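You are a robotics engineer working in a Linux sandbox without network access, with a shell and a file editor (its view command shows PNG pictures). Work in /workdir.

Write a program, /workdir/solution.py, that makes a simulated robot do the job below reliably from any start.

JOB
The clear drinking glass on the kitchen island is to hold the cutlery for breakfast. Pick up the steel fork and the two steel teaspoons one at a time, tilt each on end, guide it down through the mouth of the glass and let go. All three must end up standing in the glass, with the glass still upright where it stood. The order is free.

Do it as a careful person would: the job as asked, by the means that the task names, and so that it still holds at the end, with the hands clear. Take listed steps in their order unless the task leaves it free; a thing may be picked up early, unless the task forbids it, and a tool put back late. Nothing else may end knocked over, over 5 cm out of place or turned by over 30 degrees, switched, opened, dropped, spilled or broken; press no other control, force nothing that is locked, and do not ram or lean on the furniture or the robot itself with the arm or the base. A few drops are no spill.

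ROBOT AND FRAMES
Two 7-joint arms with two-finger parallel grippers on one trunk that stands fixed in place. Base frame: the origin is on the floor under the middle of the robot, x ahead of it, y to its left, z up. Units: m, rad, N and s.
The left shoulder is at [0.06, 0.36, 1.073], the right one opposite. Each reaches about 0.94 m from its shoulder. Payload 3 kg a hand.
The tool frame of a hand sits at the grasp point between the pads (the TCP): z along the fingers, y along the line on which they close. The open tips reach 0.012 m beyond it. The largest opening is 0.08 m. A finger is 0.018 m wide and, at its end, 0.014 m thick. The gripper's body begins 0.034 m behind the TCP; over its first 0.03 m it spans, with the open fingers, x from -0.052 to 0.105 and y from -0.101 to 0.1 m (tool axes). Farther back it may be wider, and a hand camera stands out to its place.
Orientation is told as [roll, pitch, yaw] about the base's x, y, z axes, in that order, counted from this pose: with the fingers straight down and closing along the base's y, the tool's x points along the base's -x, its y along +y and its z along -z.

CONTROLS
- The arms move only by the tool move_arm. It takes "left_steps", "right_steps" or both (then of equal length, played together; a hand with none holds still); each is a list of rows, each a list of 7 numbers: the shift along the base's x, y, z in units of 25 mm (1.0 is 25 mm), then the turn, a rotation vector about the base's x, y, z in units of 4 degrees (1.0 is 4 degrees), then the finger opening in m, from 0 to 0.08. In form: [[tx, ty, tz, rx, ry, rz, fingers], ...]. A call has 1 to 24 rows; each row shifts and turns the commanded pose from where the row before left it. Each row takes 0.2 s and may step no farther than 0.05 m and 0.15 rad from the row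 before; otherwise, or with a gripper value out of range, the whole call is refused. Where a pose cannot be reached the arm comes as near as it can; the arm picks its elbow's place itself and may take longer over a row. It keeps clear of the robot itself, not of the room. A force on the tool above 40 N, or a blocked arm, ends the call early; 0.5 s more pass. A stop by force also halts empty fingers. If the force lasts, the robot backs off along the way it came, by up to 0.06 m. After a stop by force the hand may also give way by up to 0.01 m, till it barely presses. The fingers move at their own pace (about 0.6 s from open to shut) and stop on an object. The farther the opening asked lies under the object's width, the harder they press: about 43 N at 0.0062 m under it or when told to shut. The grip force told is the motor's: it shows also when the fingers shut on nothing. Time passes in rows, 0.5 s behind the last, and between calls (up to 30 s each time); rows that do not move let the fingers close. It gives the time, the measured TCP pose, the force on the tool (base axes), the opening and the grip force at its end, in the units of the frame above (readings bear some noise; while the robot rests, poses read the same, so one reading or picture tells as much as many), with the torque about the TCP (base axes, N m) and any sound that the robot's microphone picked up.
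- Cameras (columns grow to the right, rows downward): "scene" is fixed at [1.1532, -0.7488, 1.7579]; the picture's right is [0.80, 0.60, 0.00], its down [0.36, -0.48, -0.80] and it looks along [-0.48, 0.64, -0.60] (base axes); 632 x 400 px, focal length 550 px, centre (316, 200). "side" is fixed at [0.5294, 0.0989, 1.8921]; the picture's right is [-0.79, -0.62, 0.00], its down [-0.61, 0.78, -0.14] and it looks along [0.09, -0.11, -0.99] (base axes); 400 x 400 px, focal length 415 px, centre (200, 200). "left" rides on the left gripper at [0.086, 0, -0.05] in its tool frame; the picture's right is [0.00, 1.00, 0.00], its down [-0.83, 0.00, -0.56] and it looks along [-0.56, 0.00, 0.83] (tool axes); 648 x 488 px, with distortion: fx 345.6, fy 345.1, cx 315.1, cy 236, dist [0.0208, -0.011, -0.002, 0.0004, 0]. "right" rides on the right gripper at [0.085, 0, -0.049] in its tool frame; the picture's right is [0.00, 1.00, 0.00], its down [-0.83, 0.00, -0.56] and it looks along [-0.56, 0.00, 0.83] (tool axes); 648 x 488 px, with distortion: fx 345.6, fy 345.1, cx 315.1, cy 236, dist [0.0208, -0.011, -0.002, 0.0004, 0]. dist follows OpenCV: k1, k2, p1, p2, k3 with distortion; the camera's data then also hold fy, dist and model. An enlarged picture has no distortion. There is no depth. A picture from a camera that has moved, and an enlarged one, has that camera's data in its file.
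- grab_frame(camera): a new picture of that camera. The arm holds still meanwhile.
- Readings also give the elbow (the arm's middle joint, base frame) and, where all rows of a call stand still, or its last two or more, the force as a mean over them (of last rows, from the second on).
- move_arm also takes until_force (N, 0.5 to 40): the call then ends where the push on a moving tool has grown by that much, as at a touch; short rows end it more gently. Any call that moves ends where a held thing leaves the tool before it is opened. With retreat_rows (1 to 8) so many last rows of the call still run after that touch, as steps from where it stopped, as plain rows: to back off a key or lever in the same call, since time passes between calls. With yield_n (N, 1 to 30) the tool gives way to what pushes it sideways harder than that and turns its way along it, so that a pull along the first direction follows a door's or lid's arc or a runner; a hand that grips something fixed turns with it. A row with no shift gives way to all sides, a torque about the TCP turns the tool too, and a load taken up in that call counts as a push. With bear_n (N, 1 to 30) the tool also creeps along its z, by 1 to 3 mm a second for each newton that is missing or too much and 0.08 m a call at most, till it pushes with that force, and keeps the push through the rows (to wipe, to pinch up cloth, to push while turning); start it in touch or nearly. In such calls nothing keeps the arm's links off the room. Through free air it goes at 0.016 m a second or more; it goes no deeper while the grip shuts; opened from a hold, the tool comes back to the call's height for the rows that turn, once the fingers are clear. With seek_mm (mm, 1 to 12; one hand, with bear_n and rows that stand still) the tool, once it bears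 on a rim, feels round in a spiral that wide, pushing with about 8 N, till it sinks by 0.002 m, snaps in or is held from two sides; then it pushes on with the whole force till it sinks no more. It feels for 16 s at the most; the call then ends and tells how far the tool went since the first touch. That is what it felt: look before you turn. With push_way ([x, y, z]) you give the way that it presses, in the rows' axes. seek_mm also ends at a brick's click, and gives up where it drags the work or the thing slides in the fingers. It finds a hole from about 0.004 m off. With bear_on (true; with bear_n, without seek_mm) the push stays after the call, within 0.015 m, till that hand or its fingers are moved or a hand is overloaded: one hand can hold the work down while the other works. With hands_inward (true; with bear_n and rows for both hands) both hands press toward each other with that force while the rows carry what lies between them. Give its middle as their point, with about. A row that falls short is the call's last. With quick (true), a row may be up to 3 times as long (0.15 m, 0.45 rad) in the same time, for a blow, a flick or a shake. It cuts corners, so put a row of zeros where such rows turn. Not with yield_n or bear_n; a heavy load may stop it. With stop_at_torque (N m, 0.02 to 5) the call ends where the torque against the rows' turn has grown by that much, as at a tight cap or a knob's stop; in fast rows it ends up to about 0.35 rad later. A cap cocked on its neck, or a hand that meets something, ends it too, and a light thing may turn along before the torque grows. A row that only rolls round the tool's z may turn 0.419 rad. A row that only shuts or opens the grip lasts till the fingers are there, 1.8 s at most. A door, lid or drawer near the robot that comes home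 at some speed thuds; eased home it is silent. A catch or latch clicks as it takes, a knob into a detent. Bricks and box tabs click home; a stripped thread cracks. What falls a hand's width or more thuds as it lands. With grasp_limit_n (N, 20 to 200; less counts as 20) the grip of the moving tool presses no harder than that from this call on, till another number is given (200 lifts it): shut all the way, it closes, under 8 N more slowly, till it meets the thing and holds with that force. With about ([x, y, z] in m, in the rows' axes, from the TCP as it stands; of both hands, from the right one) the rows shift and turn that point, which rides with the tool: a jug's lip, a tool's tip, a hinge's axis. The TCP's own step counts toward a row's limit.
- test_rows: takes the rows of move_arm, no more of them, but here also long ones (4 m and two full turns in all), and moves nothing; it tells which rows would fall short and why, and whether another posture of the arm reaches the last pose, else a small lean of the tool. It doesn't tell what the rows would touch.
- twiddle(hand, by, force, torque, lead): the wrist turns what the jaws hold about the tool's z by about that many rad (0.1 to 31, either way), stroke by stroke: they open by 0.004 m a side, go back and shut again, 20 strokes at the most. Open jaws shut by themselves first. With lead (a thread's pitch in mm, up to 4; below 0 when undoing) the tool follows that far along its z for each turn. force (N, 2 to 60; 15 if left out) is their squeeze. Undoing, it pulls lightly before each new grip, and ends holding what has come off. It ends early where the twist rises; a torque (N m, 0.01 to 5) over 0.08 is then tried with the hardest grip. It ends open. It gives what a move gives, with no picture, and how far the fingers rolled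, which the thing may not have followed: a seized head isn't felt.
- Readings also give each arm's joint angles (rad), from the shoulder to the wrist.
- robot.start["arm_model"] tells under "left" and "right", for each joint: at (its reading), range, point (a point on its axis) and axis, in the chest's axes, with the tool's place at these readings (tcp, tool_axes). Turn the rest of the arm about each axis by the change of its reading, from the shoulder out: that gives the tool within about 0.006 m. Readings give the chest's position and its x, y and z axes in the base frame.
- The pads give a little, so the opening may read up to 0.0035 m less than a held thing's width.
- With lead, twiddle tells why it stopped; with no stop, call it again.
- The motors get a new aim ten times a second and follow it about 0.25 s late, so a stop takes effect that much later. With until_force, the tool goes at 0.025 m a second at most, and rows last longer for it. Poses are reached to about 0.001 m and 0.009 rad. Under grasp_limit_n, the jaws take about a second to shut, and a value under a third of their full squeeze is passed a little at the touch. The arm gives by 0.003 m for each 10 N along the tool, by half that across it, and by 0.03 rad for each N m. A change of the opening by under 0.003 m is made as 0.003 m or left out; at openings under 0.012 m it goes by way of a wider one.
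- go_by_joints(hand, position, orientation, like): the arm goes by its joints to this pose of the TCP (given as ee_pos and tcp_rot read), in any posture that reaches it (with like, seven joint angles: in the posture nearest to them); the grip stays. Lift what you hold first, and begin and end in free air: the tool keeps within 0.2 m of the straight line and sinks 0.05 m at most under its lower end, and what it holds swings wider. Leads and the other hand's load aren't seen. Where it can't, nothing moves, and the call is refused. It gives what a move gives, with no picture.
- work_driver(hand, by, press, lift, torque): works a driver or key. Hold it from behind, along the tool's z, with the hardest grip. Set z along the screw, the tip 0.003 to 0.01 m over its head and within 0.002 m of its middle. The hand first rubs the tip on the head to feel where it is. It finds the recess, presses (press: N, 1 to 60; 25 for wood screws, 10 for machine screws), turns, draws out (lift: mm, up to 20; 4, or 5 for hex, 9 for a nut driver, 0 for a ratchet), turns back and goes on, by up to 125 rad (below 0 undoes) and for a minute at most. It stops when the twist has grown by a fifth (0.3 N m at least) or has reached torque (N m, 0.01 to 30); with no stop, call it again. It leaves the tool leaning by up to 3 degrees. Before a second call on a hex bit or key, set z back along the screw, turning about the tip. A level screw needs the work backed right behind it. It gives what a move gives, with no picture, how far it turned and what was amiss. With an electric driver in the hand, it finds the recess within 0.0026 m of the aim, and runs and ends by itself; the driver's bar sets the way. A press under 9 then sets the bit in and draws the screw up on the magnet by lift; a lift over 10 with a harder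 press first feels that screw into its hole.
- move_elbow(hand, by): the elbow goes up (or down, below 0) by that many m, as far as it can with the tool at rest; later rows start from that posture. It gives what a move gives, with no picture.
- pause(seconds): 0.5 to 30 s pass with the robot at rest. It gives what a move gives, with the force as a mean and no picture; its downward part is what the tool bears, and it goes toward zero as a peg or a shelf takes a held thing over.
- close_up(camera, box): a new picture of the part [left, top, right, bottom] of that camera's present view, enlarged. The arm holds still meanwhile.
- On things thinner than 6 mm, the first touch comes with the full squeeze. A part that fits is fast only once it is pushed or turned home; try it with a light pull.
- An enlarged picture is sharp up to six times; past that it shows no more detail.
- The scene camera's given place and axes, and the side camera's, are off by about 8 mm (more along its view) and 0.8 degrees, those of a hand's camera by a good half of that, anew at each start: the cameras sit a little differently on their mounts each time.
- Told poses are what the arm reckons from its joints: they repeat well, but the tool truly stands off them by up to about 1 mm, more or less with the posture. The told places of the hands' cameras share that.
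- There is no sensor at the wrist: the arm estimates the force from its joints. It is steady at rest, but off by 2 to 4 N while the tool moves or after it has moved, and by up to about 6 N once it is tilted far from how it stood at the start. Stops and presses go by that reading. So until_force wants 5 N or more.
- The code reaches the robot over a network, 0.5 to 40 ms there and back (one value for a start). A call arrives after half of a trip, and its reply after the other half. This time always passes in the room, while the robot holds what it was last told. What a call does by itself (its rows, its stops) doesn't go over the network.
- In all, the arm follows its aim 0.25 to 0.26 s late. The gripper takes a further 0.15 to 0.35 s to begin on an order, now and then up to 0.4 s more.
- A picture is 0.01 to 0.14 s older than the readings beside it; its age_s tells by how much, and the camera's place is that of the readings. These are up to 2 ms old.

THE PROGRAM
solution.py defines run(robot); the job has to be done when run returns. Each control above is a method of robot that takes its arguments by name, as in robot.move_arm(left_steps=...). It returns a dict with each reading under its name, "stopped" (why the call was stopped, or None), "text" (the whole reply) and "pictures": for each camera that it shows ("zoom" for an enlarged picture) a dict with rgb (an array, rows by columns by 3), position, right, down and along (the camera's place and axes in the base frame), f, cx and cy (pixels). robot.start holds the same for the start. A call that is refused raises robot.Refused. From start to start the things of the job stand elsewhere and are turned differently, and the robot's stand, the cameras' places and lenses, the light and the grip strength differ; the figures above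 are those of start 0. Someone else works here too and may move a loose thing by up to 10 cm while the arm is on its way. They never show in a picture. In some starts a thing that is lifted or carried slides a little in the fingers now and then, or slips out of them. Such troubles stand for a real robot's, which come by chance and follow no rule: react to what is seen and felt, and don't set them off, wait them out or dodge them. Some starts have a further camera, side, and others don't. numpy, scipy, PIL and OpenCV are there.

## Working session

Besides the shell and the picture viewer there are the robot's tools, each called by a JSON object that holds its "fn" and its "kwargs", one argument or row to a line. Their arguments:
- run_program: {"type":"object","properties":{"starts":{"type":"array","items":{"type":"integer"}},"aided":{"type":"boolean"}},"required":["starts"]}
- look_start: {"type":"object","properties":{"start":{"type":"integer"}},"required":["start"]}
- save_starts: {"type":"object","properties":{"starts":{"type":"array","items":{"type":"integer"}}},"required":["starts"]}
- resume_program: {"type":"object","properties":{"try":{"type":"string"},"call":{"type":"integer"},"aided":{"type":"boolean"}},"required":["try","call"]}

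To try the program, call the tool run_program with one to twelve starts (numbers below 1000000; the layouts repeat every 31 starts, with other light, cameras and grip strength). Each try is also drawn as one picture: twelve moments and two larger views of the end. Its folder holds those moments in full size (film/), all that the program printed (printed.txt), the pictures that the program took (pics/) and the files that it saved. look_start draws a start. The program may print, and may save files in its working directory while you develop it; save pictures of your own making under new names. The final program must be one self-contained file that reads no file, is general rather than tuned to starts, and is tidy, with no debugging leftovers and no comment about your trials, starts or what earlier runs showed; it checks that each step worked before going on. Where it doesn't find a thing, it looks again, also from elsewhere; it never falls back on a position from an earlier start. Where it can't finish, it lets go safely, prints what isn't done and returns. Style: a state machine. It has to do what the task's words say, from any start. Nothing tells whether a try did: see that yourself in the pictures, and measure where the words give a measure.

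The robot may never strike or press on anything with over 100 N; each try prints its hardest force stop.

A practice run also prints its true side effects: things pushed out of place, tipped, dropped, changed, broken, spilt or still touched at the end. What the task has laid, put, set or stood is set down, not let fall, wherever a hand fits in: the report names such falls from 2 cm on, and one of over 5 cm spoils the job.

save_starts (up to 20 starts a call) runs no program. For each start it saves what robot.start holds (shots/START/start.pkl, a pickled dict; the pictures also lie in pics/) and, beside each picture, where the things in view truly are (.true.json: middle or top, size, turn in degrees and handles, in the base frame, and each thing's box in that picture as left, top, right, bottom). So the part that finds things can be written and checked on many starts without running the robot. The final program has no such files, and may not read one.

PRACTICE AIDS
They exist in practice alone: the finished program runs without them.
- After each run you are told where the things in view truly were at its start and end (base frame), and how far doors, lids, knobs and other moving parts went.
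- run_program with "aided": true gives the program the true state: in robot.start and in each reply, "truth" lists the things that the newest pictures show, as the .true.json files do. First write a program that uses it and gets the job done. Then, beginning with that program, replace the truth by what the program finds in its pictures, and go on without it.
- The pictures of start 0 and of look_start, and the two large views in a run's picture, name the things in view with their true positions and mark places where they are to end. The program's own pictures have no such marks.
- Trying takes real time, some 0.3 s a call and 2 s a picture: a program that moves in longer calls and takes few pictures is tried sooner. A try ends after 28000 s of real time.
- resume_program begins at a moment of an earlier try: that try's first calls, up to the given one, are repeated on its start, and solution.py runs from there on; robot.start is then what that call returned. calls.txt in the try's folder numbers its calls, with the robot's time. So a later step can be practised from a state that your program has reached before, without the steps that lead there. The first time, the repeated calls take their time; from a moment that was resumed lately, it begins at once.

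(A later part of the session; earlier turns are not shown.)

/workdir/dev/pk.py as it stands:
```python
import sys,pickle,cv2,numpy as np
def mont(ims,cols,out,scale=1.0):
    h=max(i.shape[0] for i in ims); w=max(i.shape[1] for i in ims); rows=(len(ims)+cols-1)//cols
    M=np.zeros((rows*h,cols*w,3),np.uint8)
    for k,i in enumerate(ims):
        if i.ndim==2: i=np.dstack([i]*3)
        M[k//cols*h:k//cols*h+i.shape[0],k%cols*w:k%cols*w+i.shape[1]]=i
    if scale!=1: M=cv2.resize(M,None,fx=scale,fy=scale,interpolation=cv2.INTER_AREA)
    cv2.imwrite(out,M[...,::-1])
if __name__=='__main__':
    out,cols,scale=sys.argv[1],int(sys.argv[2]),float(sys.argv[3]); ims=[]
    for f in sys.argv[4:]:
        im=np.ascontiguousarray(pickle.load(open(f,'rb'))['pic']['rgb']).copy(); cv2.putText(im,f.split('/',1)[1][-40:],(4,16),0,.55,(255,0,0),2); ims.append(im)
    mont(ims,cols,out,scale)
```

```bash
cd /workdir && cat src/b_plan.py
```

```text
# ---------------------------------------------------------------------------------- planning

HANDLE_LEANS = np.array([34, 27, 20, 27]) * DEG     # by posture; they put the hand camera squarely over the head
ENTRY_LEAN = 6 * DEG        # of a piece on end, away from the hand, as it enters the glass
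RELEASE_LEANS = np.array([6, 12, 18, 24]) * DEG
RELEASE_OPENING = 20 * MM
OPEN_SPOT = np.array([0.7, 0.0])    # well within both arms' reach
DRAG_COST = 2.5

# Places along a piece where it may be taken (mm), each with a cost.
HANDLE_GRIPS = {"teaspoon": {-24: 0, -32: 0.3, -40: 0.8}, "fork": {-25: 0, -38: 0.2, -50: 0.6}}
OTHER_GRIPS = {
    "teaspoon": {-45: 1.2, -30: 0.4, -15: 0.1, 0: 0, 10: 0.1},
    "fork": {-70: 1.4, -50: 0.5, -30: 0.2, -10: 0, 6: 0.1},
}
DRAG_GRIPS = {
    "teaspoon": {-55: 0.9, -30: 0.5, -10: 0.2, 10: 0.1, 45: 0.8},
    "fork": {-80: 1.3, -30: 0.5, -10: 0.2, 10: 0.1, 58: 1.0},
}


@dataclass
class Grip:
    """A way to take a piece. With a target it is laid over to there, else it goes in the glass.

    With no opening, the shut fingertips press on the piece and draw it to the target.
    """
    hand: str
    along: float
    facing: float       # 0 with the camera on the head's side, pi with it on the handle's
    lean: float
    roll: float
    opening: float
    cost: float = 0.0
    target: Piece = None

    def pose_on(self, piece):
        behind, point, ahead = piece.place(spine_point(piece.kind, self.along + np.array([-8, 0, 8]) * MM))
        pose = np.array([0, 0, 0, np.arctan2(*(ahead - behind)[1::-1]) + self.facing, self.lean, self.roll])
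        pose[2] = WORKTOP_HEIGHT - lowest_point(pose[None], finger_boxes(self.opening))[0]
        axes = tool_axes(pose)
        corner = axes @ [-PAD_HALF_WIDTH * np.clip(self.lean / (15 * DEG), -1, 1), 0, PAD_REACH]
        corner += axes[:, 2] * min(0.0, (point[2] - pose[2] - corner[2]) / axes[2, 2]) * (self.roll != 0)
        pose[:2] = (point - corner)[:2]
        if not self.opening:
            pose[2] += point[2] + abs(piece.axes[2, 1]) * half_width(piece.kind, self.along) - WORKTOP_HEIGHT
        return pose

    def depth_on(self, piece):
        """How far the pads reach below the piece's spine."""
        height = piece.place(spine_point(piece.kind, self.along))[2] - WORKTOP_HEIGHT
        return height - (self.opening / 2 + FINGER_THICKNESS) * abs(np.sin(self.roll))


class Scene:
    """What is known of the island just now."""

    def __init__(self):
        self.glass = None       # the middle of its foot
        self.lying = []
        self.standing = []      # (kind, azimuth towards which it leans)
        self.room = None        # on GRID: the distance to the nearest clutter or edge
        self.clutter = np.zeros((0, 3))
        self.mirages = []       # pieces seen from afar that a close look did not bear out

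    def is_mirage(self, piece):
        return sum(other.kind == piece.kind and other.offset_from(piece) < 20 * MM for other in self.mirages) >= 2

    def missing(self):
        """The kinds of the pieces that are known neither to lie nor to stand."""
        known = Counter(piece.kind for piece in self.lying) + Counter(kind for kind, _ in self.standing)
        return list((Counter(WANTED) - known).elements())

    def contents(self):
        return [standing_piece(kind, self.glass, azimuth, 6 * MM * layer)
                for layer, (kind, azimuth) in enumerate(self.standing)]

    def tall_points(self):
        if self.glass is None:
            return self.clutter
        return np.concatenate([glass_points(self.glass), self.clutter]
                              + [piece.points(15 * MM) for piece in self.contents()])

    def low_points(self, without=None):
        return np.concatenate([np.zeros((0, 3))] + [piece.points(12 * MM) for piece in self.lying
                                                    if piece is not without])

    def top(self):
        """The height of the glass with what stands in it."""
        return max([WORKTOP_HEIGHT + GLASS_HEIGHT] + [piece.points()[:, 2].max() for piece in self.contents()])

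    def room_at(self, points):
        cells = ((points[..., :2] - GRID_CORNER) / GRID_STEP).reshape(-1, 2).T
        return ndimage.map_coordinates(self.room, cells, order=1).reshape(points.shape[:-1])


class Planner:
    def __init__(self, arms, scene):
        self.arms = arms
        self.scene = scene

    def grip_costs(self, hand, poses, opening, piece):
        """The cost of bringing the open hand down to each pose, from clearance and reach."""
        arm, scene = self.arms[hand], self.scene
        poses = arm.unwound(poses)
        tall, low = scene.tall_points(), scene.low_points(piece)
        whole = tool_boxes(opening)
        wide = box_clearance(poses, whole, tall)
        if any(kind == "fork" for kind, _ in scene.standing):
            for height in (0.04, 0.08):
                wide = np.minimum(wide, box_clearance(raised(poses, height), whole, tall))
        narrow = np.minimum(box_clearance(poses, whole, low),
                            lowest_point(poses, HAND_BOXES) - WORKTOP_HEIGHT)
        cost = (2 * np.exp(-(wide - 8 * MM) / (10 * MM)) + np.exp(-(narrow - 3 * MM) / (4 * MM)))
        cost[(wide < 8 * MM) | (narrow < 3 * MM)] = np.inf
        for height in (0, 0.05):
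            able = np.isfinite(cost)
            cost[able] += arm.strain(raised(poses[able], height), tall) / 2
        return cost

    def rated(self, grips, piece):
        """The grips that can be made on the piece, with the cost of making them added, best first."""
        able = []
        for key in {(grip.hand, grip.opening) for grip in grips}:
            group = [grip for grip in grips if (grip.hand, grip.opening) == key]
            costs = self.grip_costs(key[0], np.array([grip.pose_on(piece) for grip in group]), key[1], piece)
            able += [replace(grip, cost=grip.cost + cost) for grip, cost in zip(group, costs)
                     if np.isfinite(cost)]
        return sorted(able, key=lambda grip: grip.cost)

    @staticmethod
    def handle_grips(piece, hands):
        return [Grip(hand, along * MM, 0.0, HANDLE_LEANS[piece.posture], 0.0, 28 * MM, cost + hands[hand])
                for hand in hands for along, cost in HANDLE_GRIPS[piece.kind].items()]

    def other_grips(self, piece):
        grips = [Grip(hand, along * MM, (facing + skew) * DEG, lean * DEG, roll * DEG, 24 * MM,
                      cost + abs(roll) / 12 + abs(skew) / 12 + abs(lean - 20) / 100)
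                 for along, cost in OTHER_GRIPS[piece.kind].items()
                 for hand in self.arms for facing in (0, 180) for lean in (-15, 0, 20, 34)
                 for roll, skew in ((0, 0), (-8, 0), (8, 0), (-16, 0), (16, 0), (0, -22), (0, 22))]
        return [grip for grip in grips if grip.depth_on(piece) > (3.5 if grip.roll else 1) * MM]

    def serving_hands(self, piece):
        """The hands that could stand the piece in the glass, each with the cost of that."""
        hands = {}
        for grip in self.handle_grips(piece, dict.fromkeys(self.arms, 0.0)):
            if grip.cost == 0:
                pose = grip.pose_on(piece)
                held = piece.into(pose[:3], tool_axes(pose))
                choices = self.releases(grip.hand, held)
                if choices and self.outlooks(grip.hand, choices[0][1], held):
                    hands[grip.hand] = choices[0][0]
        least = min(hands.values(), default=0)
        return {hand: cost - least for hand, cost in hands.items()}

    def ways_to_take(self, piece):
        """Yields grips for the piece, the best first."""
        hands = self.serving_hands(piece)
        if not hands:
            return
        direct = self.rated(self.handle_grips(piece, hands), piece)
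        yield from (grip for grip in direct if grip.cost < 1.6)
        places = self.places_for(piece, hands)
        grips = self.rated(self.other_grips(piece), piece)
        relays = []
        for hand in self.arms:
            for grip in [grip for grip in grips if grip.hand == hand][:4]:
                relays += self.laid_over(grip, piece, places)
        relays += [grip for grip in direct if grip.cost >= 1.6] + self.drags(piece)
        yield from sorted(relays, key=lambda grip: grip.cost + (1.2 if grip.target else 0))

    def places_for(self, piece, hands):
        """Free places from which one of the hands could take the piece by its handle, with costs."""
        scene = self.scene
        others = np.concatenate([scene.low_points(piece), scene.tall_points()])[:, :2]
        places = []
        for x in np.arange(0.56, 0.88, 0.04):
            for y in np.arange(-0.32, 0.33, 0.04):
                for yaw in np.arange(0, 360, 20) * DEG:
                    place = Piece.lying(piece.kind, (x, y), yaw, piece.posture)
                    points = place.points(30 * MM)
                    room = scene.room_at(points).min()
                    if room > 30 * MM and place.offset_from(piece) > 35 * MM:
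                        gap = np.linalg.norm(points[:, None, :2] - others, axis=-1).min()
                        if gap > 45 * MM:
                            way = np.linalg.norm(place.origin - piece.origin)
                            places.append((np.exp(-(room - 30 * MM) / (25 * MM)) + 1.5 * way
                                           + 0.5 * np.exp(-(gap - 45 * MM) / (25 * MM)), place))
        if not places:
            return []
        best = np.full(len(places), np.inf)
        for grip in self.handle_grips(piece, hands):
            if grip.cost == hands[grip.hand]:
                poses = np.array([grip.pose_on(place) for _, place in places])
                best = np.minimum(best, grip.cost + 2 * self.grip_costs(grip.hand, poses, grip.opening, piece))
        return [(cost + extra, place) for (cost, place), extra in zip(places, best) if extra < 1.2]

    def laid_over(self, grip, piece, places):
        """The grip with the best of the places as its target, in a list that is empty if none suits."""
        if not places:
            return []
        arm = self.arms[grip.hand]
        poses = arm.unwound([grip.pose_on(place) for _, place in places])
        swing = np.abs(poses[:, 3] - arm.unwound(grip.pose_on(piece))[3])
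        costs = ([cost for cost, _ in places] + 0.15 * swing
                 + self.grip_costs(grip.hand, poses, grip.opening, piece))
        best = np.argmin(costs)
        if not np.isfinite(costs[best]):
            return []
        return [replace(grip, cost=grip.cost + costs[best], target=places[best][1])]

    def drags(self, piece):
        """Ways to draw the piece along the worktop to where it has more room."""
        scene = self.scene
        tall, low = scene.tall_points()[:, :2], scene.low_points(piece)[:, :2]
        shifts = (direction(np.arange(0, 360, 20) * DEG)[:, None] * [[50 * MM], [90 * MM]]).reshape(-1, 3)
        sweeps = piece.points(15 * MM) + np.linspace(0, shifts, 6, axis=1)[:, :, None]
        crowding = np.exp(-scene.room_at(sweeps).min(-1) / (20 * MM))
        for points, scale in ((tall, 50 * MM), (low, 20 * MM)):
            if len(points):
                crowding += np.exp(-KDTree(points).query(sweeps[..., :2])[0].min(-1) / scale)
        costs = 3 * crowding[:, -1] + 2 * np.linalg.norm(piece.middle[:2] + shifts[:, :2] - OPEN_SPOT, axis=1)
        costs[(crowding > np.maximum(crowding[:, :1] + 0.02, 0.6)).any(1)] = np.inf
        places = [(DRAG_COST + cost, replace(piece, origin=piece.origin + shift))
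                  for cost, shift in zip(costs, shifts) if np.isfinite(cost)]
        grips = self.rated([Grip(hand, along * MM, facing * DEG, lean * DEG, 0.0, 0.0, cost + abs(lean) / 100)
                            for along, cost in DRAG_GRIPS[piece.kind].items() for hand in self.arms
                            for facing in range(0, 360, 20) for lean in (-30, 0, 20, 40, 50)], piece)
        return [way for grip in grips[:6] for way in self.laid_over(grip, piece, places)]

    def lifted(self, hand, poses, level, held=None):
        """The poses raised till the hand and its load are above a level, and drawn in to stay in reach."""
        arm = self.arms[hand]
        poses = np.array(poses, ndmin=2)
        poses[:, 2] += np.maximum(0, level - lowest_point(poses, tool_boxes(40 * MM, held)))
        for _ in range(3):
            excess = np.maximum(0, arm.stretch(poses) - (arm.full_reach - 8 * MM))
            poses[:, :3] -= excess[:, None] * direction(arm.bearing(poses))
        return poses

    def overhang(self, poses, held):
        """For each pose, how far the held piece is from hanging well over the bare worktop."""
        if held is None:
            return np.zeros(len(poses))
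        middles = poses[:, :3] + tool_axes(poses) @ held.middle
        return np.maximum(0, 50 * MM - self.scene.room_at(middles))

    def routes(self, hand, start, goal, levels, opening, held=None):
        """Paths from start to goal that keep clear of the room, crossing at the given levels."""
        arm, scene = self.arms[hand], self.scene
        boxes, tall = tool_boxes(opening, held), scene.tall_points()
        margin = min(30 * MM, box_clearance(np.array([start, goal]), boxes, tall).min() - 3 * MM)
        middle = (start + goal) / 2
        middle[4:] = 0
        offset = middle[:2] - arm.shoulder[:2]
        middle[:2] = arm.shoulder[:2] + offset * min(1.0, 0.66 / np.linalg.norm(offset))
        turned = [np.r_[middle[:3], pose[3], 0, 0] for pose in (start, goal)]
        paths = []
        for level in levels:
            ends = self.lifted(hand, [start, goal], level, held)
            for stops in ([], [middle], turned):
                crossing = densified([ends[0], *stops, ends[1]])
                path = np.concatenate([densified([start, ends[0]]), self.lifted(hand, crossing, level, held),
                                       densified([ends[1], goal])])
                if box_clearance(path, boxes, tall).min() >= margin:
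                    paths.append(path)
        least = self.overhang(np.array([start, goal]), held).max()
        return sorted(paths, key=lambda path: self.overhang(path, held).max() > least + 15 * MM)

    def outlooks(self, hand, near, held=None):
        """Poses from which the hand camera sees into the glass past the fingers, best first."""
        arm, scene = self.arms[hand], self.scene
        poses, costs = [], []
        for side, lean, aside, distance, above in product(
                np.arange(-75, 76, 25) * DEG, np.array([-28, -16, -4, 8]) * DEG, (-0.065, 0.065),
                (0.19, 0.23, 0.28), (0.1, 0.3)):
            pose = np.array([0, 0, 0, arm.bearing(scene.glass) + np.pi + side, lean, 0])
            mouth = CAMERA_PLACE + CAMERA_AXES @ [aside, -above * distance, distance]
            pose[:3] = scene.glass + GLASS_HEIGHT * UP - tool_axes(pose) @ mouth
            poses.append(pose)
            costs.append(0.4 * abs(wrap(pose[3] - near[3])) + 5 * distance + 2 * abs(lean + 4 * DEG) + above
                         + np.linalg.norm(pose[:2] - arm.shoulder[:2]))
        poses, tall = np.array(poses), scene.tall_points()
        costs = costs + self.overhang(poses, held) / (25 * MM) + arm.strain(poses, tall)
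        costs[box_clearance(poses, tool_boxes(RELEASE_OPENING, held), tall) < 30 * MM] = np.inf
        costs[lowest_point(poses, tool_boxes(RELEASE_OPENING)) < scene.top() + 15 * MM] = np.inf
        return [poses[i] for i in np.argsort(costs) if np.isfinite(costs[i])]

    def releases(self, hand, held):
        """Poses at which the held piece may be let go in the glass, as (cost, pose), best first."""
        arm, scene, glass = self.arms[hand], self.scene, self.scene.glass
        tip = held.tip
        spine = np.linalg.norm(held.middle - tip)
        contents = np.concatenate([np.zeros((0, 3))] + [piece.points(3 * MM) for piece in scene.contents()])
        fixed = np.concatenate([glass_points(glass), contents[::4]])
        whole = tool_boxes(RELEASE_OPENING)
        poses, costs = [], []
        for lean in RELEASE_LEANS:
            for side in np.arange(-70, 71, 10) * DEG:
                ahead = arm.bearing(glass) + side
                pose = np.array([0, 0, 0, ahead + np.pi, upright_lean(held) + lean, 0])
                axes = tool_axes(pose)
                body = (held.points(4 * MM) - tip) @ axes.T
                for back, across in FOOT_PLACES:
                    foot = glass - back * direction(ahead) + across * direction(ahead + np.pi / 2)
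                    gap = drop_gap(body + foot + GLASS_FLOOR * UP, glass, contents)
                    if np.isfinite(gap):
                        pose[:3] = foot + (GLASS_FLOOR + gap) * UP - axes @ tip
                        poses.append(pose.copy())
                        fall = gap + spine * (np.cos(lean) - 1)
                        astray = max([abs(wrap(ahead - azimuth)) for _, azimuth in scene.standing], default=0)
                        costs.append(fall / (12 * MM) + 0.3 * abs(side) + 1.5 * min(astray, 1.0)
                                     + (21 * MM - back + abs(across)) / 0.05 + 0.3 * (lean == ENTRY_LEAN))
        if not poses:
            return []
        poses, costs = np.array(poses), np.array(costs)
        for _ in range(10):
            tight = box_clearance(poses, whole, fixed) < 5 * MM
            poses[tight, 2] += 3 * MM
            costs[tight] += 0.25
        costs[tight | (lowest_point(poses, HAND_BOXES) < WORKTOP_HEIGHT + 15 * MM)] = np.inf
        costs[box_clearance(poses, HAND_BOXES, np.concatenate([scene.low_points(), scene.clutter])) < 8 * MM] = np.inf
        for stage in (poses, entry_poses(poses, held, glass)):
            able = np.isfinite(costs)
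            costs[able] += arm.strain(stage[able], fixed) / 2
        return [(costs[i], poses[i]) for i in np.argsort(costs) if np.isfinite(costs[i])]


# Where a tip may go down, from the glass's middle: towards the hand, and across.
FOOT_PLACES = np.array([(21, 0), (16, 0), (16, -7), (16, 7), (8, 0), (6, -11), (6, 11), (-4, -11), (-4, 11),
                        (-4, 0), (-12, 0)]) * MM


def drop_gap(body, glass, contents):
    """How far above the glass's floor a piece going straight down must stop; infinite if it can't enter."""
    height = body[:, 2] - glass[2]
    inside = height < GLASS_HEIGHT + 10 * MM
    wall = np.interp(height[inside], (GLASS_FLOOR, GLASS_HEIGHT), GLASS_INSIDE)
    if (np.linalg.norm(body[inside, :2] - glass[:2], axis=-1) > wall - 5 * MM).any():
        return np.inf
    gap = 0.0
    if len(contents):
        over = np.linalg.norm(body[:, None, :2] - contents[:, :2], axis=-1) < 4 * MM
        gap = np.where(over, contents[:, 2] - body[:, None, 2], 0).max()
    return gap + 3 * MM if gap < 45 * MM else np.inf


def upright_lean(held):
    """The tool's lean at which the held piece balances on its tip."""
    spine = held.middle - held.tip
    return wrap(np.arctan2(spine[2], spine[0]) + np.pi / 2)


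def entry_poses(releases, held, glass):
    """Poses with the piece on end and its tip over the rim, straight above where it will be let go."""
    tip = held.tip
    poses = np.array(releases)
    poses[..., 4] = upright_lean(held) + ENTRY_LEAN
    poses[..., :3] += tool_axes(releases) @ tip - tool_axes(poses) @ tip
    poses[..., 2] = glass[2] + GLASS_HEIGHT + 15 * MM - (tool_axes(poses) @ tip)[..., 2]
    return poses
```

```bash
cd /workdir && cat src/d_rig.py src/e_job.py
```

```text
# ------------------------------------------------------------------------------------ motion

HANDS = ("left", "right")
FREE_PACE = (40 * MM, 0.14)     # the longest shift and turn of one row
CARRY_PACE = (25 * MM, 0.12)
CLOSE_PACE = (10 * MM, 0.05)
TOUCH_PACE = (1 * MM, 0.02)
MOST_ROWS = 24


def paced(start, path, pace):
    """The path from start on, cut anew into even steps of the given pace."""
    poses = np.vstack([start, path])
    change = np.diff(poses, axis=0)
    effort = np.maximum(np.linalg.norm(change[:, :3], axis=1) / pace[0], np.abs(change[:, 3:]).sum(1) / pace[1])
    total = np.r_[0, np.cumsum(effort + 1e-9)]
    marks = np.linspace(0, total[-1], max(1, int(np.ceil(total[-1] - 1e-6))) + 1)[1:]
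    return np.column_stack([np.interp(marks, total, column) for column in poses.T])


class Rig:
    """The robot's arms, moved along paths of tool poses."""

    def __init__(self, robot):
        self.robot = robot
        self.reading = robot.start
        chest, chest_axes = np.array(self.reading["chest position"]), np.array(self.reading["chest axes"])
        self.arms = {hand: Kinematics(self.reading["arm_model"][hand], chest, chest_axes) for hand in HANDS}
        self.opening = {hand: min(0.08, self.gap(hand)) for hand in HANDS}
        self.aim = {hand: self.arms[hand].unwound(self.measured(hand, np.pi)) for hand in HANDS}
        self.camera_offset = {
            hand: find_camera_offset(View(robot.start["pictures"][hand], self.frame(hand), self.gap(hand)))
            for hand in HANDS}

    def frame(self, hand):
        """The measured position and axes of the tool."""
        rotation = Rotation.from_euler("xyz", self.reading[f"{hand}_tcp_rot"]).as_matrix()
        return np.array(self.reading[f"{hand}_ee_pos"]), rotation @ np.diag([-1.0, 1.0, -1.0])

    def measured(self, hand, near_heading):
        position, axes = self.frame(hand)
        heading, roll, pitch = Rotation.from_matrix(axes @ np.diag([1.0, -1.0, -1.0])).as_euler("ZXY")
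        return np.r_[position, near_heading + wrap(heading - near_heading), -pitch, roll]

    def gap(self, hand):
        return self.reading[f"{hand}_finger_gap"]

    def is_twisted(self, hand):
        """Whether the upper arm has rolled so far that the elbow and forearm are not where they were planned."""
        return abs(self.reading[f"{hand}_joint angles"][2] - self.planned_joints(hand, self.aim[hand])[2]) > 0.8

    def planned_joints(self, hand, pose):
        return self.arms[hand].solve(pose[None])[0][0]

    def was_stopped(self):
        return bool(self.reading["stopped"])

    def holds(self, hand):
        return self.opening[hand] == 0 and self.gap(hand) > 0.8 * MM

    def rows(self, hand, poses):
        poses = np.vstack([self.aim[hand], poses])
        axes = tool_axes(poses)
        turns = Rotation.from_matrix(axes[1:] @ axes[:-1].transpose(0, 2, 1)).as_rotvec()
        return np.column_stack([np.diff(poses[:, :3], axis=0) / (25 * MM), turns / (4 * DEG),
                                np.full(len(turns), self.opening[hand])]).tolist()

    def reaches(self, hand, path):
        """Whether the robot itself finds that the arm can follow the path."""
        marks = np.unique(np.linspace(0, len(path) - 1, MOST_ROWS).round().astype(int))
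        try:
            reply = self.robot.test_rows(**{f"{hand}_steps": self.rows(hand, path[marks])})
        except self.robot.Refused:
            return False
        return "fall short" not in reply["text"]

    def move(self, paths, pace, **options):
        """Plays a path for one hand or both; tells whether they arrived."""
        paths = {hand: paced(self.aim[hand], path, pace) for hand, path in paths.items()}
        length = max(len(path) for path in paths.values())
        for part in np.array_split(np.arange(length), int(np.ceil(length / MOST_ROWS))):
            poses = {hand: path[np.minimum(part, len(path) - 1)] for hand, path in paths.items()}
            steps = {f"{hand}_steps": self.rows(hand, poses[hand]) for hand in poses}
            self.reading = self.robot.move_arm(**steps, **options)
            arrived = not self.was_stopped()
            for hand in poses:
                heading = poses[hand][:, 3].mean()
                measured = self.measured(hand, heading)
                error = measured - poses[hand][-1]
                arrived &= np.linalg.norm(error[:3]) < 6 * MM and np.abs(error[3:]).max() < 0.04
                self.aim[hand] = poses[hand][-1] if arrived else measured
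            if not arrived:
                return False
        return True

    def set_fingers(self, hand, opening):
        self.opening[hand] = opening
        self.reading = self.robot.move_arm(**{f"{hand}_steps": [[0, 0, 0, 0, 0, 0, opening]]})

    def untangle(self, hand, pose):
        """Sends the arm to a pose by its joints, into the elbow-up posture that the plans count on."""
        rotation = Rotation.from_matrix(tool_axes(pose) @ np.diag([-1.0, 1.0, -1.0]))
        try:
            self.reading = self.robot.go_by_joints(
                hand=hand, position=pose[:3].tolist(), orientation=rotation.as_euler("xyz").tolist(),
                like=self.planned_joints(hand, pose).tolist())
        except self.robot.Refused:
            return
        self.aim[hand] = self.arms[hand].unwound(self.measured(hand, np.pi))

    def look(self, hand):
        picture = self.robot.grab_frame(camera=hand)["pictures"][hand]
        return View(picture, self.frame(hand), self.gap(hand), self.camera_offset[hand])


# ------------------------------------------------------------------------------------- the job

SIDE = {"left": 1, "right": -1}
LOOKOUTS = [{hand: np.array([x, y * side, z, np.pi + swing * side, lean * DEG, 0]) for hand, side in SIDE.items()}
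            for x, y, z, swing, lean in ((0.57, 0.19, 1.34, 0, -4), (0.60, 0.32, 1.30, -0.5, 0),
                                         (0.62, 0.22, 1.30, 0.4, 2))]
PARKING = {hand: np.array([0.42, 0.48 * side, 1.34, np.pi - 0.5 * side, 0, 0]) for hand, side in SIDE.items()}
HOVER_HEIGHT = 115 * MM
POISE_HEIGHT = 26 * MM
PATIENCE = 250      # states in a row without one more piece in the glass
MOST_AIMS = 6
MOST_BLIND_LOOKS = 3


class Job:
    """The state machine: each state is a method that returns the next state, or None at the end."""

    def __init__(self, robot):
        self.rig = Rig(robot)
        self.scene = Scene()
        self.planner = Planner(self.rig.arms, self.scene)
        self.hand = "right"
        self.piece = None       # the piece being worked on, as it lay
        self.grip = None
        self.held = None        # that piece in the tool frame, while the hand has it
        self.release = None
        self.aims = 0           # at the glass, with the piece now held
        self.blind_looks = 0    # looks in a row that did not show the glass
        self.attempt = None     # the hand and the pose of the grip, as it was chosen
        self.failures = []      # attempts that came to nothing
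        self.doubts = set()     # kinds that were let go in the glass but not seen there

    def run(self):
        state, idle, most_standing = self.survey, 0, 0
        while state is not None:
            idle += 1
            if len(self.scene.standing) > most_standing:
                idle, most_standing = 0, len(self.scene.standing)
            if idle > PATIENCE and state in (self.survey, self.choose):
                state = self.finish
            state = state()

    # Helpers

    def travel(self, hand, goal):
        """Takes the hand to a pose by a clear route; anew from a fresh posture if the arm falls short or twists."""
        rig, planner, top = self.rig, self.planner, self.scene.top()
        held = self.held if hand == self.hand else None
        pace = FREE_PACE if held is None else CARRY_PACE
        levels = [WORKTOP_HEIGHT + 30 * MM] * (held is not None) + [top + 30 * MM, top + 120 * MM]
        for fresh_posture in (False, True):
            if fresh_posture:
                here, there = planner.lifted(hand, [rig.aim[hand], goal], top + 120 * MM, held)
                if not rig.move({hand: here}, pace) and rig.was_stopped():
                    return False
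                rig.untangle(hand, there)
            paths = planner.routes(hand, rig.aim[hand], goal, levels, rig.opening[hand], held)
            path = next((path for path in paths if rig.reaches(hand, path)), None)
            if path is not None:
                arrived = rig.move({hand: path}, pace)
                if rig.was_stopped() or arrived and (fresh_posture or not rig.is_twisted(hand)):
                    return arrived
        return False

    def send_to(self, hand, station):
        if np.abs(self.rig.aim[hand] - station).max() > 5 * MM:
            self.travel(hand, station)

    def make_room(self):
        other = HANDS[1 - HANDS.index(self.hand)]
        self.send_to(other, PARKING[other])

    def grip_pose(self, piece):
        return self.rig.arms[self.hand].unwound(self.grip.pose_on(piece))

    def has_failed_twice(self, hand, pose):
        return sum(hand == other_hand and np.linalg.norm(pose[:3] - other[:3]) < 10 * MM
                   and np.abs(wrap(pose[3:] - other[3:])).max() < 0.15 for other_hand, other in self.failures) >= 2

    def note_failure(self):
        self.failures.append(self.attempt)

    def see_piece(self):
        """Finds the piece anew with the hand camera; tells how far it is from where it was thought to be."""
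        seen = find_piece(self.rig.look(self.hand), self.piece)
        if seen is None:
            return np.inf
        moved = seen.offset_from(self.piece)
        self.scene.lying = [seen if piece is self.piece else piece for piece in self.scene.lying]
        self.piece = seen
        return moved

    def see_glass(self):
        """Goes to where the hand camera sees into the glass and finds it anew; gives the view, or None."""
        hand, scene = self.hand, self.scene
        near = self.rig.aim[hand] if self.held is None else self.release
        for outlook in self.planner.outlooks(hand, near, self.held)[:4]:
            arrived = self.travel(hand, outlook)
            if self.held is not None and not self.rig.holds(hand):
                return None
            if arrived:
                view = self.rig.look(hand)
                glass = find_glass(view, scene.glass)
                if glass is not None:
                    scene.glass = glass
                    return view
        return None

    def take_stock(self, view):
        """Notes how the pieces stand in the glass. Of two that nest, only the upper one shows."""
        scene, standing = self.scene, []
        for kind, wanted in WANTED.items():
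            possible = wanted - sum(piece.kind == kind for piece in scene.lying)
            put_in = [azimuth for other, azimuth in scene.standing if other == kind][:possible]
            seen = find_standing(view, kind, scene.glass, possible, expected=bool(put_in))
            if seen:
                self.doubts.discard(kind)
            hidden = seen[:1] * (len(put_in) - len(seen)) if seen else put_in
            standing += [(kind, azimuth) for azimuth in seen + hidden]
        scene.standing = standing

    def touch_down(self, pose):
        """Lowers the hand from just over a pose till it meets the worktop, and eases it off again."""
        rig, hand = self.rig, self.hand
        for _ in range(2):
            rig.move({hand: raised(pose, -6 * MM)}, TOUCH_PACE, until_force=5)
            if rig.aim[hand][2] - pose[2] < 2.5 * MM:
                break
        rig.move({hand: raised(rig.aim[hand], 0.5 * MM)}, TOUCH_PACE)

    def set_down(self, place):
        """Lays the held piece on the worktop and lifts the hand off it."""
        rig, hand = self.rig, self.hand
        pose = self.grip_pose(place)
        if not self.travel(hand, raised(pose, 30 * MM)) or not rig.holds(hand):
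            return False
        if not rig.move({hand: raised(pose, 5 * MM)}, CLOSE_PACE):
            return False
        self.touch_down(pose)
        self.let_go(self.grip.opening)
        return rig.move({hand: raised(rig.aim[hand], 40 * MM)}, CLOSE_PACE)

    def let_go(self, opening):
        self.rig.set_fingers(self.hand, opening)
        self.held = None

    # States

    def survey(self):
        """Looks over the worktop, from more places while something is unaccounted for."""
        scene, views, known = self.scene, [], self.scene.glass
        for lookout in LOOKOUTS:
            for hand in sorted(HANDS, key=lambda hand: hand != self.hand):
                self.rig.opening[hand] = RELEASE_OPENING
                self.send_to(hand, lookout[hand])
            views += [self.rig.look(hand) for hand in HANDS]
            glass = survey_worktop(views, scene)
            if glass is not None and not scene.missing():
                break
        if glass is not None:
            if known is not None and np.linalg.norm(glass - known) < 15 * MM:
                return self.look_into_glass if scene.missing() or self.doubts else self.choose
            scene.glass = glass
        return self.finish if scene.glass is None else self.look_into_glass

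    def look_into_glass(self):
        """Finds the glass's exact place and what stands in it, with the nearer hand or else the other."""
        for self.hand in sorted(HANDS, key=lambda hand: -SIDE[hand] * self.scene.glass[1]):
            self.make_room()
            view = self.see_glass()
            if view is not None:
                self.blind_looks = 0
                self.take_stock(view)
                return self.choose
        self.blind_looks += 1
        return self.survey if self.blind_looks < MOST_BLIND_LOOKS else self.finish

    def choose(self):
        """Picks a piece and a grip; the fork comes last, as it would stand in the hand's way."""
        for piece in sorted(self.scene.lying, key=lambda piece: piece.kind == "fork"):
            for grip in self.planner.ways_to_take(piece):
                self.attempt = grip.hand, grip.pose_on(piece)
                if not self.has_failed_twice(*self.attempt):
                    self.piece, self.grip, self.hand = piece, grip, grip.hand
                    return self.approach
        return self.finish

    def approach(self):
        self.make_room()
        self.rig.opening[self.hand] = self.grip.opening
        hover = self.planner.lifted(self.hand, self.grip_pose(self.piece), WORKTOP_HEIGHT + HOVER_HEIGHT)[0]
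        if not self.travel(self.hand, hover):
            self.note_failure()
            return self.choose
        moved = self.see_piece()
        if np.isinf(moved):
            self.scene.mirages.append(self.piece)
            return self.survey
        return self.choose if moved > 15 * MM else self.descend

    def descend(self):
        pose = self.grip_pose(self.piece)
        path = np.array([raised(pose, 60 * MM), raised(pose, POISE_HEIGHT)])
        if self.rig.move({self.hand: path}, (15 * MM, 0.1)) and self.see_piece() < 12 * MM:
            return self.grasp if self.grip.opening else self.drag
        self.note_failure()
        return self.back_off

    def grasp(self):
        rig, hand, scene = self.rig, self.hand, self.scene
        pose = self.grip_pose(self.piece)
        if not rig.move({hand: [raised(pose, POISE_HEIGHT), raised(pose, 5 * MM)]}, CLOSE_PACE):
            self.note_failure()
            return self.back_off
        self.touch_down(pose)
        rig.set_fingers(hand, 0.0)
        if not rig.holds(hand) or rig.gap(hand) > 2 * half_width(self.piece.kind, self.grip.along) + 4 * MM:
            self.note_failure()
            return self.back_off
        self.held = self.piece.into(*rig.frame(hand))
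        self.aims = 0
        scene.lying = [piece for piece in scene.lying if piece is not self.piece]
        rig.move({hand: raised(rig.aim[hand], 30 * MM)}, CLOSE_PACE)
        if not rig.holds(hand):
            return self.back_off
        return self.lay_over if self.grip.target else self.carry

    def drag(self):
        rig, hand = self.rig, self.hand
        pose = self.grip_pose(self.piece)
        self.note_failure()
        if rig.move({hand: [raised(pose, POISE_HEIGHT), raised(pose, 5 * MM)]}, CLOSE_PACE):
            rig.move({hand: raised(pose, -8 * MM)}, TOUCH_PACE, until_force=5)
            shift = np.r_[self.grip.target.origin - self.piece.origin, 0, 0, 0]
            rig.move({hand: raised(rig.aim[hand], -1.5 * MM)}, TOUCH_PACE)
            rig.move({hand: rig.aim[hand] + shift}, (5 * MM, 0.05))
        return self.back_off

    def lay_over(self):
        if not self.set_down(self.grip.target):
            return self.put_back
        self.note_failure()
        self.scene.lying.append(self.grip.target)
        return self.choose

    def carry(self):
        """Brings the piece near the glass and looks at both."""
        self.aims += 1
        if self.aims > MOST_AIMS or not self.plan_release():
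            return self.put_back
        view = self.see_glass()
        held = view and find_held(view, self.held)
        if held is None:
            return self.put_back
        self.held = held
        return self.tilt_on_end

    def plan_release(self):
        releases = self.planner.releases(self.hand, self.held)
        self.release = releases[0][1] if releases else None
        return bool(releases)

    def tilt_on_end(self):
        """Holds the piece on end over the mouth, and checks that it still sits in the fingers as it did."""
        rig, hand = self.rig, self.hand
        self.aims += 1
        if self.aims > MOST_AIMS or not self.plan_release():
            return self.put_back
        if not self.travel(hand, entry_poses(self.release, self.held, self.scene.glass)):
            return self.put_back
        view = rig.look(hand)
        held = find_held(view, self.held)
        if held is None or glass_has_gone(view, self.scene.glass):
            return self.carry
        slid = held.offset_from(self.held)
        if slid < 4 * MM:
            return self.lower
        self.held = held
        return self.tilt_on_end

    def lower(self):
        rig, hand = self.rig, self.hand
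        entry = rig.aim[hand]
        rig.move({hand: self.release}, CLOSE_PACE, until_force=10)
        if rig.holds(hand) and np.linalg.norm(rig.frame(hand)[0] - self.release[:3]) > 12 * MM:
            rig.move({hand: entry}, CLOSE_PACE)
            return self.carry
        self.scene.standing.append((self.held.kind, wrap(self.release[3] - np.pi)))
        self.doubts.add(self.held.kind)
        self.let_go(RELEASE_OPENING)
        rig.move({hand: entry}, (15 * MM, 0.1))
        return self.confirm

    def confirm(self):
        view = self.see_glass()
        if view is not None:
            self.take_stock(view)
        return self.survey

    def put_back(self):
        """Returns the piece to where it lay, if the hand still has it."""
        if self.rig.holds(self.hand):
            self.note_failure()
            if self.set_down(self.piece):
                return self.survey
        return self.back_off

    def back_off(self):
        self.let_go(self.grip.opening)
        self.rig.move({self.hand: raised(self.rig.aim[self.hand], 40 * MM)}, CLOSE_PACE)
        return self.survey

    def finish(self):
        """Takes the hands clear and tells what, if anything, is not done."""
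        scene = self.scene
        for hand in sorted(HANDS, key=lambda hand: hand != self.hand):
            self.send_to(hand, LOOKOUTS[0][hand])
        faults = (["the glass was not found"] * (scene.glass is None or self.blind_looks > 0)
                  + [f"a {piece.kind} still lies on the worktop" for piece in scene.lying]
                  + [f"a {kind} was not found" for kind in scene.missing()]
                  + [f"a {kind} was let go in the glass but not seen there" for kind in sorted(self.doubts)])
        print("Not done: " + "; ".join(faults) + "." if faults
              else "Done: the fork and both teaspoons stand in the glass.")


def run(robot):
    Job(robot).run()
```

```bash
cd /workdir && cat dev/spy.py dev/chaos.py dev/x.py dev/t_desc.py dev/lib.py; ls dev; ls runs | tail -30
```

```text
import pickle as _pickle, time as _time
def log(*a):
    with open('log.txt','a') as f: print(*a,file=f)
class Spy:
    def __init__(s,r):
        s.r=r; s.start=r.start; s.Refused=r.Refused; s.truth=r.start.get('truth',[]); s.n=0; s.prev={}; s.state='init'; s.job=None; s.k=0
        s.first=r.start
        if RESUME:
            s.first=_pickle.load(open(f'/workdir/runs/{RESUME}/000_start.pk','rb')); s.start={**s.first,**r.start}; s.truth=s.start.get('truth',[])
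        _pickle.dump({k:v for k,v in s.first.items()},open('000_start.pk','wb'))
    def keep(s,cam,o):
        j=s.job; s.k+=1; rig=j.rig
        f=lambda p: None if p is None else (p.kind,p.origin,p.axes)
        p=dict(o['pictures'][cam]); p['rgb']=cv2.imencode('.png',p['rgb'])[1]
        _pickle.dump(dict(pic=p,truth=s.truth,cam=cam,frame=rig.frame(cam),gap=rig.gap(cam),state=s.state,piece=f(j.piece),held=f(j.held),
            glass=j.scene.glass,standing=list(j.scene.standing),lying=[f(p) for p in j.scene.lying],call=s.n),open(f'{s.k:03d}_{s.state}_{cam}.pkl','wb'))
    def __getattr__(s,name):
        f=getattr(s.r,name)
        def call(**kw):
            o=f(**kw); s.n+=1
            if name=='test_rows':
                if 'fall short' in o['text']: log(f'  [{s.n}] test:',o['text'][:200])
                return o
            if 'truth' in o: s.truth=o['truth']
            if name=='grab_frame': s.keep(kw['camera'],o)
            if 'left_ee_pos' not in o or name in('grab_frame','close_up'): return o
            hs=[h for h in HANDS if h+'_steps' in kw or kw.get('hand')==h]
            for h in hs:
                pos=np.array(o[h+'_ee_pos']); ax=Rotation.from_euler('xyz',o[h+'_tcp_rot']).as_matrix()@np.diag([-1.,1,-1])
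                e=Rotation.from_matrix(ax@np.diag([1.,-1,-1])).as_euler('ZXY')/DEG
                m=f"  [{s.n}] t={o['clock']} {h[0]} {name[:4]} n={len(kw.get(h+'_steps',[]))} {pos} h={e[0]:.0f} l={-e[2]:.0f} r={e[1]:.0f} gap={o[h+'_finger_gap']*1000:.1f} F={o[h+'_force']}"+(f" J={o[h+'_joint angles']} ik={np.round(s.job.rig.arms[h].solve(s.job.rig.arms[h].unwound(np.r_[pos,e[0]*DEG,-e[2]*DEG,e[1]*DEG])[None])[0][0],2)}" if JOINTS and s.job else '')
                for t in s.truth:
                    if t['name'] in PROFILES and o[h+'_grip_force']>10 and np.linalg.norm(t['centre']-pos)<0.045:
                        m+=f" | {t['name'][:4]} in tool {np.round((t['centre']-pos)@ax*1000).astype(int)} pitch {t['tilt']-e[2]:.0f}"
                log(m, ('STOP '+o['stopped'][8:90]) if o['stopped'] else '', o.get('sound',''))
            now={(t['name'],tuple(t['centre']),t['yaw'],t['tilt']) for t in s.truth if t['name'] in ('fork','teaspoon','tumbler')}
            free=lambda c: all(o[h+'_grip_force']<10 or np.linalg.norm(np.array(c)-o[h+'_ee_pos'])>0.045 for h in HANDS)
            for k in sorted(now):
                if k not in s.prev and free(k[1]): log('      truth',k); s.prev[k]=1
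            return o
        return call
def run(robot):
    global SPY
    SPY=Spy(robot); now=SPY.start; SPY.start=SPY.first; job=Job(SPY); SPY.job=job
    if RESUME:
        rig=job.rig; rig.reading=now; rig.aim={h:rig.arms[h].unwound(rig.measured(h,np.pi)) for h in HANDS}; rig.opening={h:min(.08,rig.gap(h)) for h in HANDS}
    tweak(job)
    for name in STATE_NAMES:
        def wrapped(f=getattr(job,name),name=name):
            SPY.state=name
            log('STATE',name, (f'{job.piece.kind} {np.round(job.piece.origin[:2],3)} {job.piece.yaw/DEG:.0f} P{job.piece.posture} {job.grip.hand} s={job.grip.along*1000:.0f} f={job.grip.facing/DEG:.0f} l={job.grip.lean/DEG:.0f} r={job.grip.roll/DEG:.0f} c={job.grip.cost:.2f} o={job.grip.opening*1000:.0f} '+(f'-> {job.grip.target.origin[:2]} {job.grip.target.yaw/DEG:.0f}' if job.grip.target else '')) if name=='approach' else '')
            return f()
        setattr(job,name,wrapped)
    job.run()
STATE_NAMES=[n for n in 'survey look_into_glass choose approach descend grasp drag lay_over carry tilt_on_end lower confirm put_back back_off finish'.split() if hasattr(Job,n)]
RESUME=None; JOINTS=False
def tweak(job): pass
def tweak(job):
    rnd=np.random.default_rng(int(abs(job.rig.camera_offset['left'][0])*1e9)%100000)
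    left={'teaspoon':2,'fork':2}; carry=job.carry
    def chaotic():
        rig,hand,held,scene=job.rig,job.hand,job.held,job.scene
        if left[held.kind]==0 or job.aims: return carry()
        arm=rig.arms[hand]
        for _ in range(300):
            pose=rig.aim[hand].copy(); a=rnd.uniform(0,1)
            pose[3]+=rnd.uniform(-.5,.5); pose[4]=upright_lean(held)+rnd.uniform(-35,25)*DEG; pose[5]=rnd.uniform(-25,25)*DEG
            pose[3]=arm.bearing(pose)+np.pi+rnd.uniform(-1,1); pose=arm.unwound(pose)
            spot=a*scene.glass+(1-a)*job.piece.middle+rnd.normal(size=3)*.03
            pose[:3]=spot-tool_axes(pose)@held.middle
            boxes=tool_boxes(.03,held)
            pose[2]+=WORKTOP_HEIGHT+rnd.uniform(.01,.06)-lowest_point(pose[None],boxes)[0]
            if box_clearance(pose[None],boxes,scene.tall_points())[0]>.035 and scene.room_at(spot[None])[0]>.1 and np.isfinite(arm.strain(pose[None],scene.tall_points())[0]): break
        else: return carry()
        if not job.travel(hand,pose): return job.put_back
        left[held.kind]-=1; log('CHAOS drop',held.kind,np.round(spot,3),np.round(pose[3:]/DEG))
        job.let_go(.03)
        return job.back_off
    job.carry=chaotic
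def tweak(job):
    rnd=np.random.default_rng(int(abs(job.rig.camera_offset['left'][0])*1e9)%100000)
    left={'teaspoon':2,'fork':2}; carry=job.carry
    def chaotic():
        rig,hand,held,scene=job.rig,job.hand,job.held,job.scene
        if left[held.kind]==0 or job.aims: return carry()
        arm=rig.arms[hand]
        for _ in range(300):
            pose=rig.aim[hand].copy(); a=rnd.uniform(0,1)
            pose[3]+=rnd.uniform(-.5,.5); pose[4]=upright_lean(held)+rnd.uniform(-35,25)*DEG; pose[5]=rnd.uniform(-25,25)*DEG
            pose[3]=arm.bearing(pose)+np.pi+rnd.uniform(-1,1); pose=arm.unwound(pose)
            spot=a*scene.glass+(1-a)*job.piece.middle+rnd.normal(size=3)*.03
            pose[:3]=spot-tool_axes(pose)@held.middle
            boxes=tool_boxes(.03,held)
            pose[2]+=WORKTOP_HEIGHT+rnd.uniform(.01,.06)-lowest_point(pose[None],boxes)[0]
            if box_clearance(pose[None],boxes,scene.tall_points())[0]>.035 and scene.room_at(spot[None])[0]>.1 and np.isfinite(arm.strain(pose[None],scene.tall_points())[0]): break
        else: return carry()
        if not job.travel(hand,pose): return job.put_back
        left[held.kind]-=1; log('CHAOS drop',held.kind,np.round(spot,3),np.round(pose[3:]/DEG))
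        job.let_go(.03)
        return job.back_off
    job.carry=chaotic
JOINTS=True
from lib import *
import lib
def mkscore(cap):
    def piece_score(view, outline, origins, axes, blur, on_worktop):
        strokes = piece_strokes(view, outline, origins, axes)
        values, lengths = view.agreement(strokes, blur)
        run = np.gradient(strokes, axis=1) / lengths[..., None]
        outward = (2.5 + blur) * run[..., ::-1] * [1, -1]
        values += (1 if on_worktop else 0.5) * (sample(view.busy, strokes) - sample(view.busy, strokes + outward))
        lengths=np.minimum(lengths,cap)
        weights = lengths * sample(view.unhidden, strokes)
        return (values * weights).sum(1) / np.maximum(weights.sum(1), 0.4 * lengths.sum(1))
    return piece_score
fs=files('descend','008',4)+files('descend','010',30)[::5]
for f in fs:
    v,d=view(f); g=Piece(*d['piece'][:3]); tl=[p for t,p in true_lying(d) if p.kind==g.kind]
    if not tl: continue
    t=min(tl,key=lambda p:p.offset_from(g)); s=f'{short(f)[:22]} {g.kind[:4]} lean {np.degrees(np.arcsin(-v.frame[1][2,0]*-1)):4.0f} prior {t.offset_from(g)*1e3:4.1f} '
    for cap in (1e9,7):
        lib.piece_score=mkscore(cap)
        p,q=fit_lying(v,g,g.posture,.02,3000); r=max(fit_lying(v,p,k,.014,1600)[1] for k in POSTURES[g.kind] if k!=g.posture)
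        s+=f'| q {q:.2f} riv {r:.2f} err {p.offset_from(t)*1e3:4.1f} '
    print(s)
import pickle,glob,sys,cv2,numpy as np,types,time
sys.path.insert(0,'/workdir/dev')
from pk import mont
exec(''.join(open(f'/workdir/src/{n}.py').read() for n in ('a_geometry','b_plan','c_vision')))
def load(f):
    d=pickle.load(open(f,'rb')); p=d['pic']
    if p['rgb'].ndim<3: p['rgb']=cv2.imdecode(p['rgb'],1)
    return d
def start_view(s,h,off=(0,0,0,0)):
    fr=(np.array(s[h+'_ee_pos']),Rotation.from_euler('xyz',s[h+'_tcp_rot']).as_matrix()@np.diag([-1.,1,-1]))
    return View(s['pictures'][h],fr,s[h+'_finger_gap'],off)
_off={}
def offsets(f):
    r=f.rsplit('/',1)[0]
    if r not in _off:
        s=pickle.load(open(r+'/000_start.pk','rb')); _off[r]={h:find_camera_offset(start_view(s,h)) for h in ('left','right')}
    return _off[r]
def view(f,cal=True):
    d=load(f); return View(d['pic'],d['frame'],d['gap'],offsets(f)[d['cam']] if cal else (0,0,0,0)),d
def rgb(v): return np.clip(np.exp(v.tone)-20,0,255).astype(np.uint8).copy()
def label(im,t): cv2.putText(im,t,(4,16),0,.5,(255,0,0),2); return im
def dots(im,px,c=(0,255,0),s=1):
    for p in px.reshape(-1,2): cv2.circle(im,tuple(np.clip(np.round(p*16),-1e5,1e5).astype(int)),int(s*12),c,-1,cv2.LINE_AA,4)
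    return im
def files(pat,runs='00[67]',cap=8):
    out=[]
    for r in sorted(glob.glob(f'/workdir/runs/{runs}_start*')): out+=sorted(glob.glob(f'{r}/*_{pat}_*.pkl'))[:cap]
    return out
def short(f): return f.split('/runs/')[1].replace('_start','s').replace('.pkl','')
def mk(t):
    y=t['yaw']*DEG; p=Piece.lying(t['name'],t['centre'],y,0 if t['tilt']<45 else 2 if t['tilt']>135 else 1)
    p.origin[:2]+=(t['centre']-p.place(np.array([0,0,t['size'][2]/2])))[:2]; return p
def true_lying(d):
    return [(t,mk(t)) for t in d['truth'] if t['name'] in PROFILES and 0.9<t['centre'][2]<0.935]
def true_glass(d): return np.array([[*t['centre'][:2],.91] for t in d['truth'] if t['name']=='tumbler'][0])
def mid(p): return p.place(np.array([(PROFILES[p.kind][0,0]+PROFILES[p.kind][-1,0])/2,0,.007]))
def draw_piece(im,v,p,c=(0,255,0),k=1): return dots(im,piece_strokes(v,p.outline(v.position),p.origin[None],p.axes[None])[0]*k+(k-1)/2,c)
def draw_rim(im,v,g,c=(0,255,255),k=1): return dots(im,v.project(g+(GLASS_RADIUS-MM)*direction(np.linspace(0,2*np.pi,37))+GLASS_HEIGHT*UP)*k+(k-1)/2,c)
def stats(name,a): a=np.array(a); print(name,'n',len(a),'mean',np.round(a.mean(0),2),'sd',np.round(a.std(0),2),'min',np.round(a.min(0),2),'max',np.round(a.max(0),2))
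def survey_sets(runs='00[67]',cap=4):
    out=[]
    for r in sorted(glob.glob(f'/workdir/runs/{runs}_start*')):
        fs=sorted(glob.glob(f'{r}/*_survey_*.pkl')); out+=[fs[i:i+2] for i in range(0,min(len(fs),2*cap),2)]
    return out
def rebuild(run,k=-1):
    fs=sorted(glob.glob(f'/workdir/runs/{run}/*_survey_*.pkl')); fs=[fs[i:i+2] for i in range(0,len(fs),2)][k]
    vs=[view(f) for f in fs]; d=vs[0][1]; s=pickle.load(open(f'/workdir/runs/{run}/000_start.pk','rb'))
    sc=Scene(); sc.glass=d['glass']; sc.standing=d['standing']; g=survey_worktop([v for v,_ in vs],sc)
    if sc.glass is None: sc.glass=g
    arms={h:Kinematics(s['arm_model'][h],np.array(s['chest position']),np.array(s['chest axes'])) for h in ('left','right')}
    return sc,Planner(arms,sc),vs
def gs(g): return f'{g.hand} s={g.along*1000:.0f} f={g.facing/DEG:.0f} l={g.lean/DEG:.0f} r={g.roll/DEG:.0f} o={g.opening*1000:.0f} c={g.cost:.2f} '+(f'-> {np.round(g.target.origin[:2],3)} {g.target.yaw/DEG:.0f}' if g.target else '')
aided.py
around.sh
audit.py
base.py
chaos.py
e1.py
e2.py
lg.sh
lib.py
m1.py
m2.py
m3.py
meas.py
meas2.py
off1.py
off2.py
ortho.py
pk.py
post.pk
slips.py
spy.py
t_desc.py
t_elb.py
t_flip.py
t_glass.py
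t_gone.py
t_gs.py
t_hard.py
t_held.py
t_link.py
t_lying.py
t_post.py
t_post2.py
t_rel.py
t_stand.py
t_surv.py
x.py
012_start9
013_start23
014_start23
015_start23
016_start19
017_start19
018_start24
018_start25
018_start26
018_start27
018_start28
018_start30
018_start32
018_start33
018_start34
018_start35
018_start36
018_start37
019_start44
019_start47
019_start48
019_start49
019_start51
019_start52
019_start54
019_start55
019_start56
019_start57
019_start60
019_start61
```

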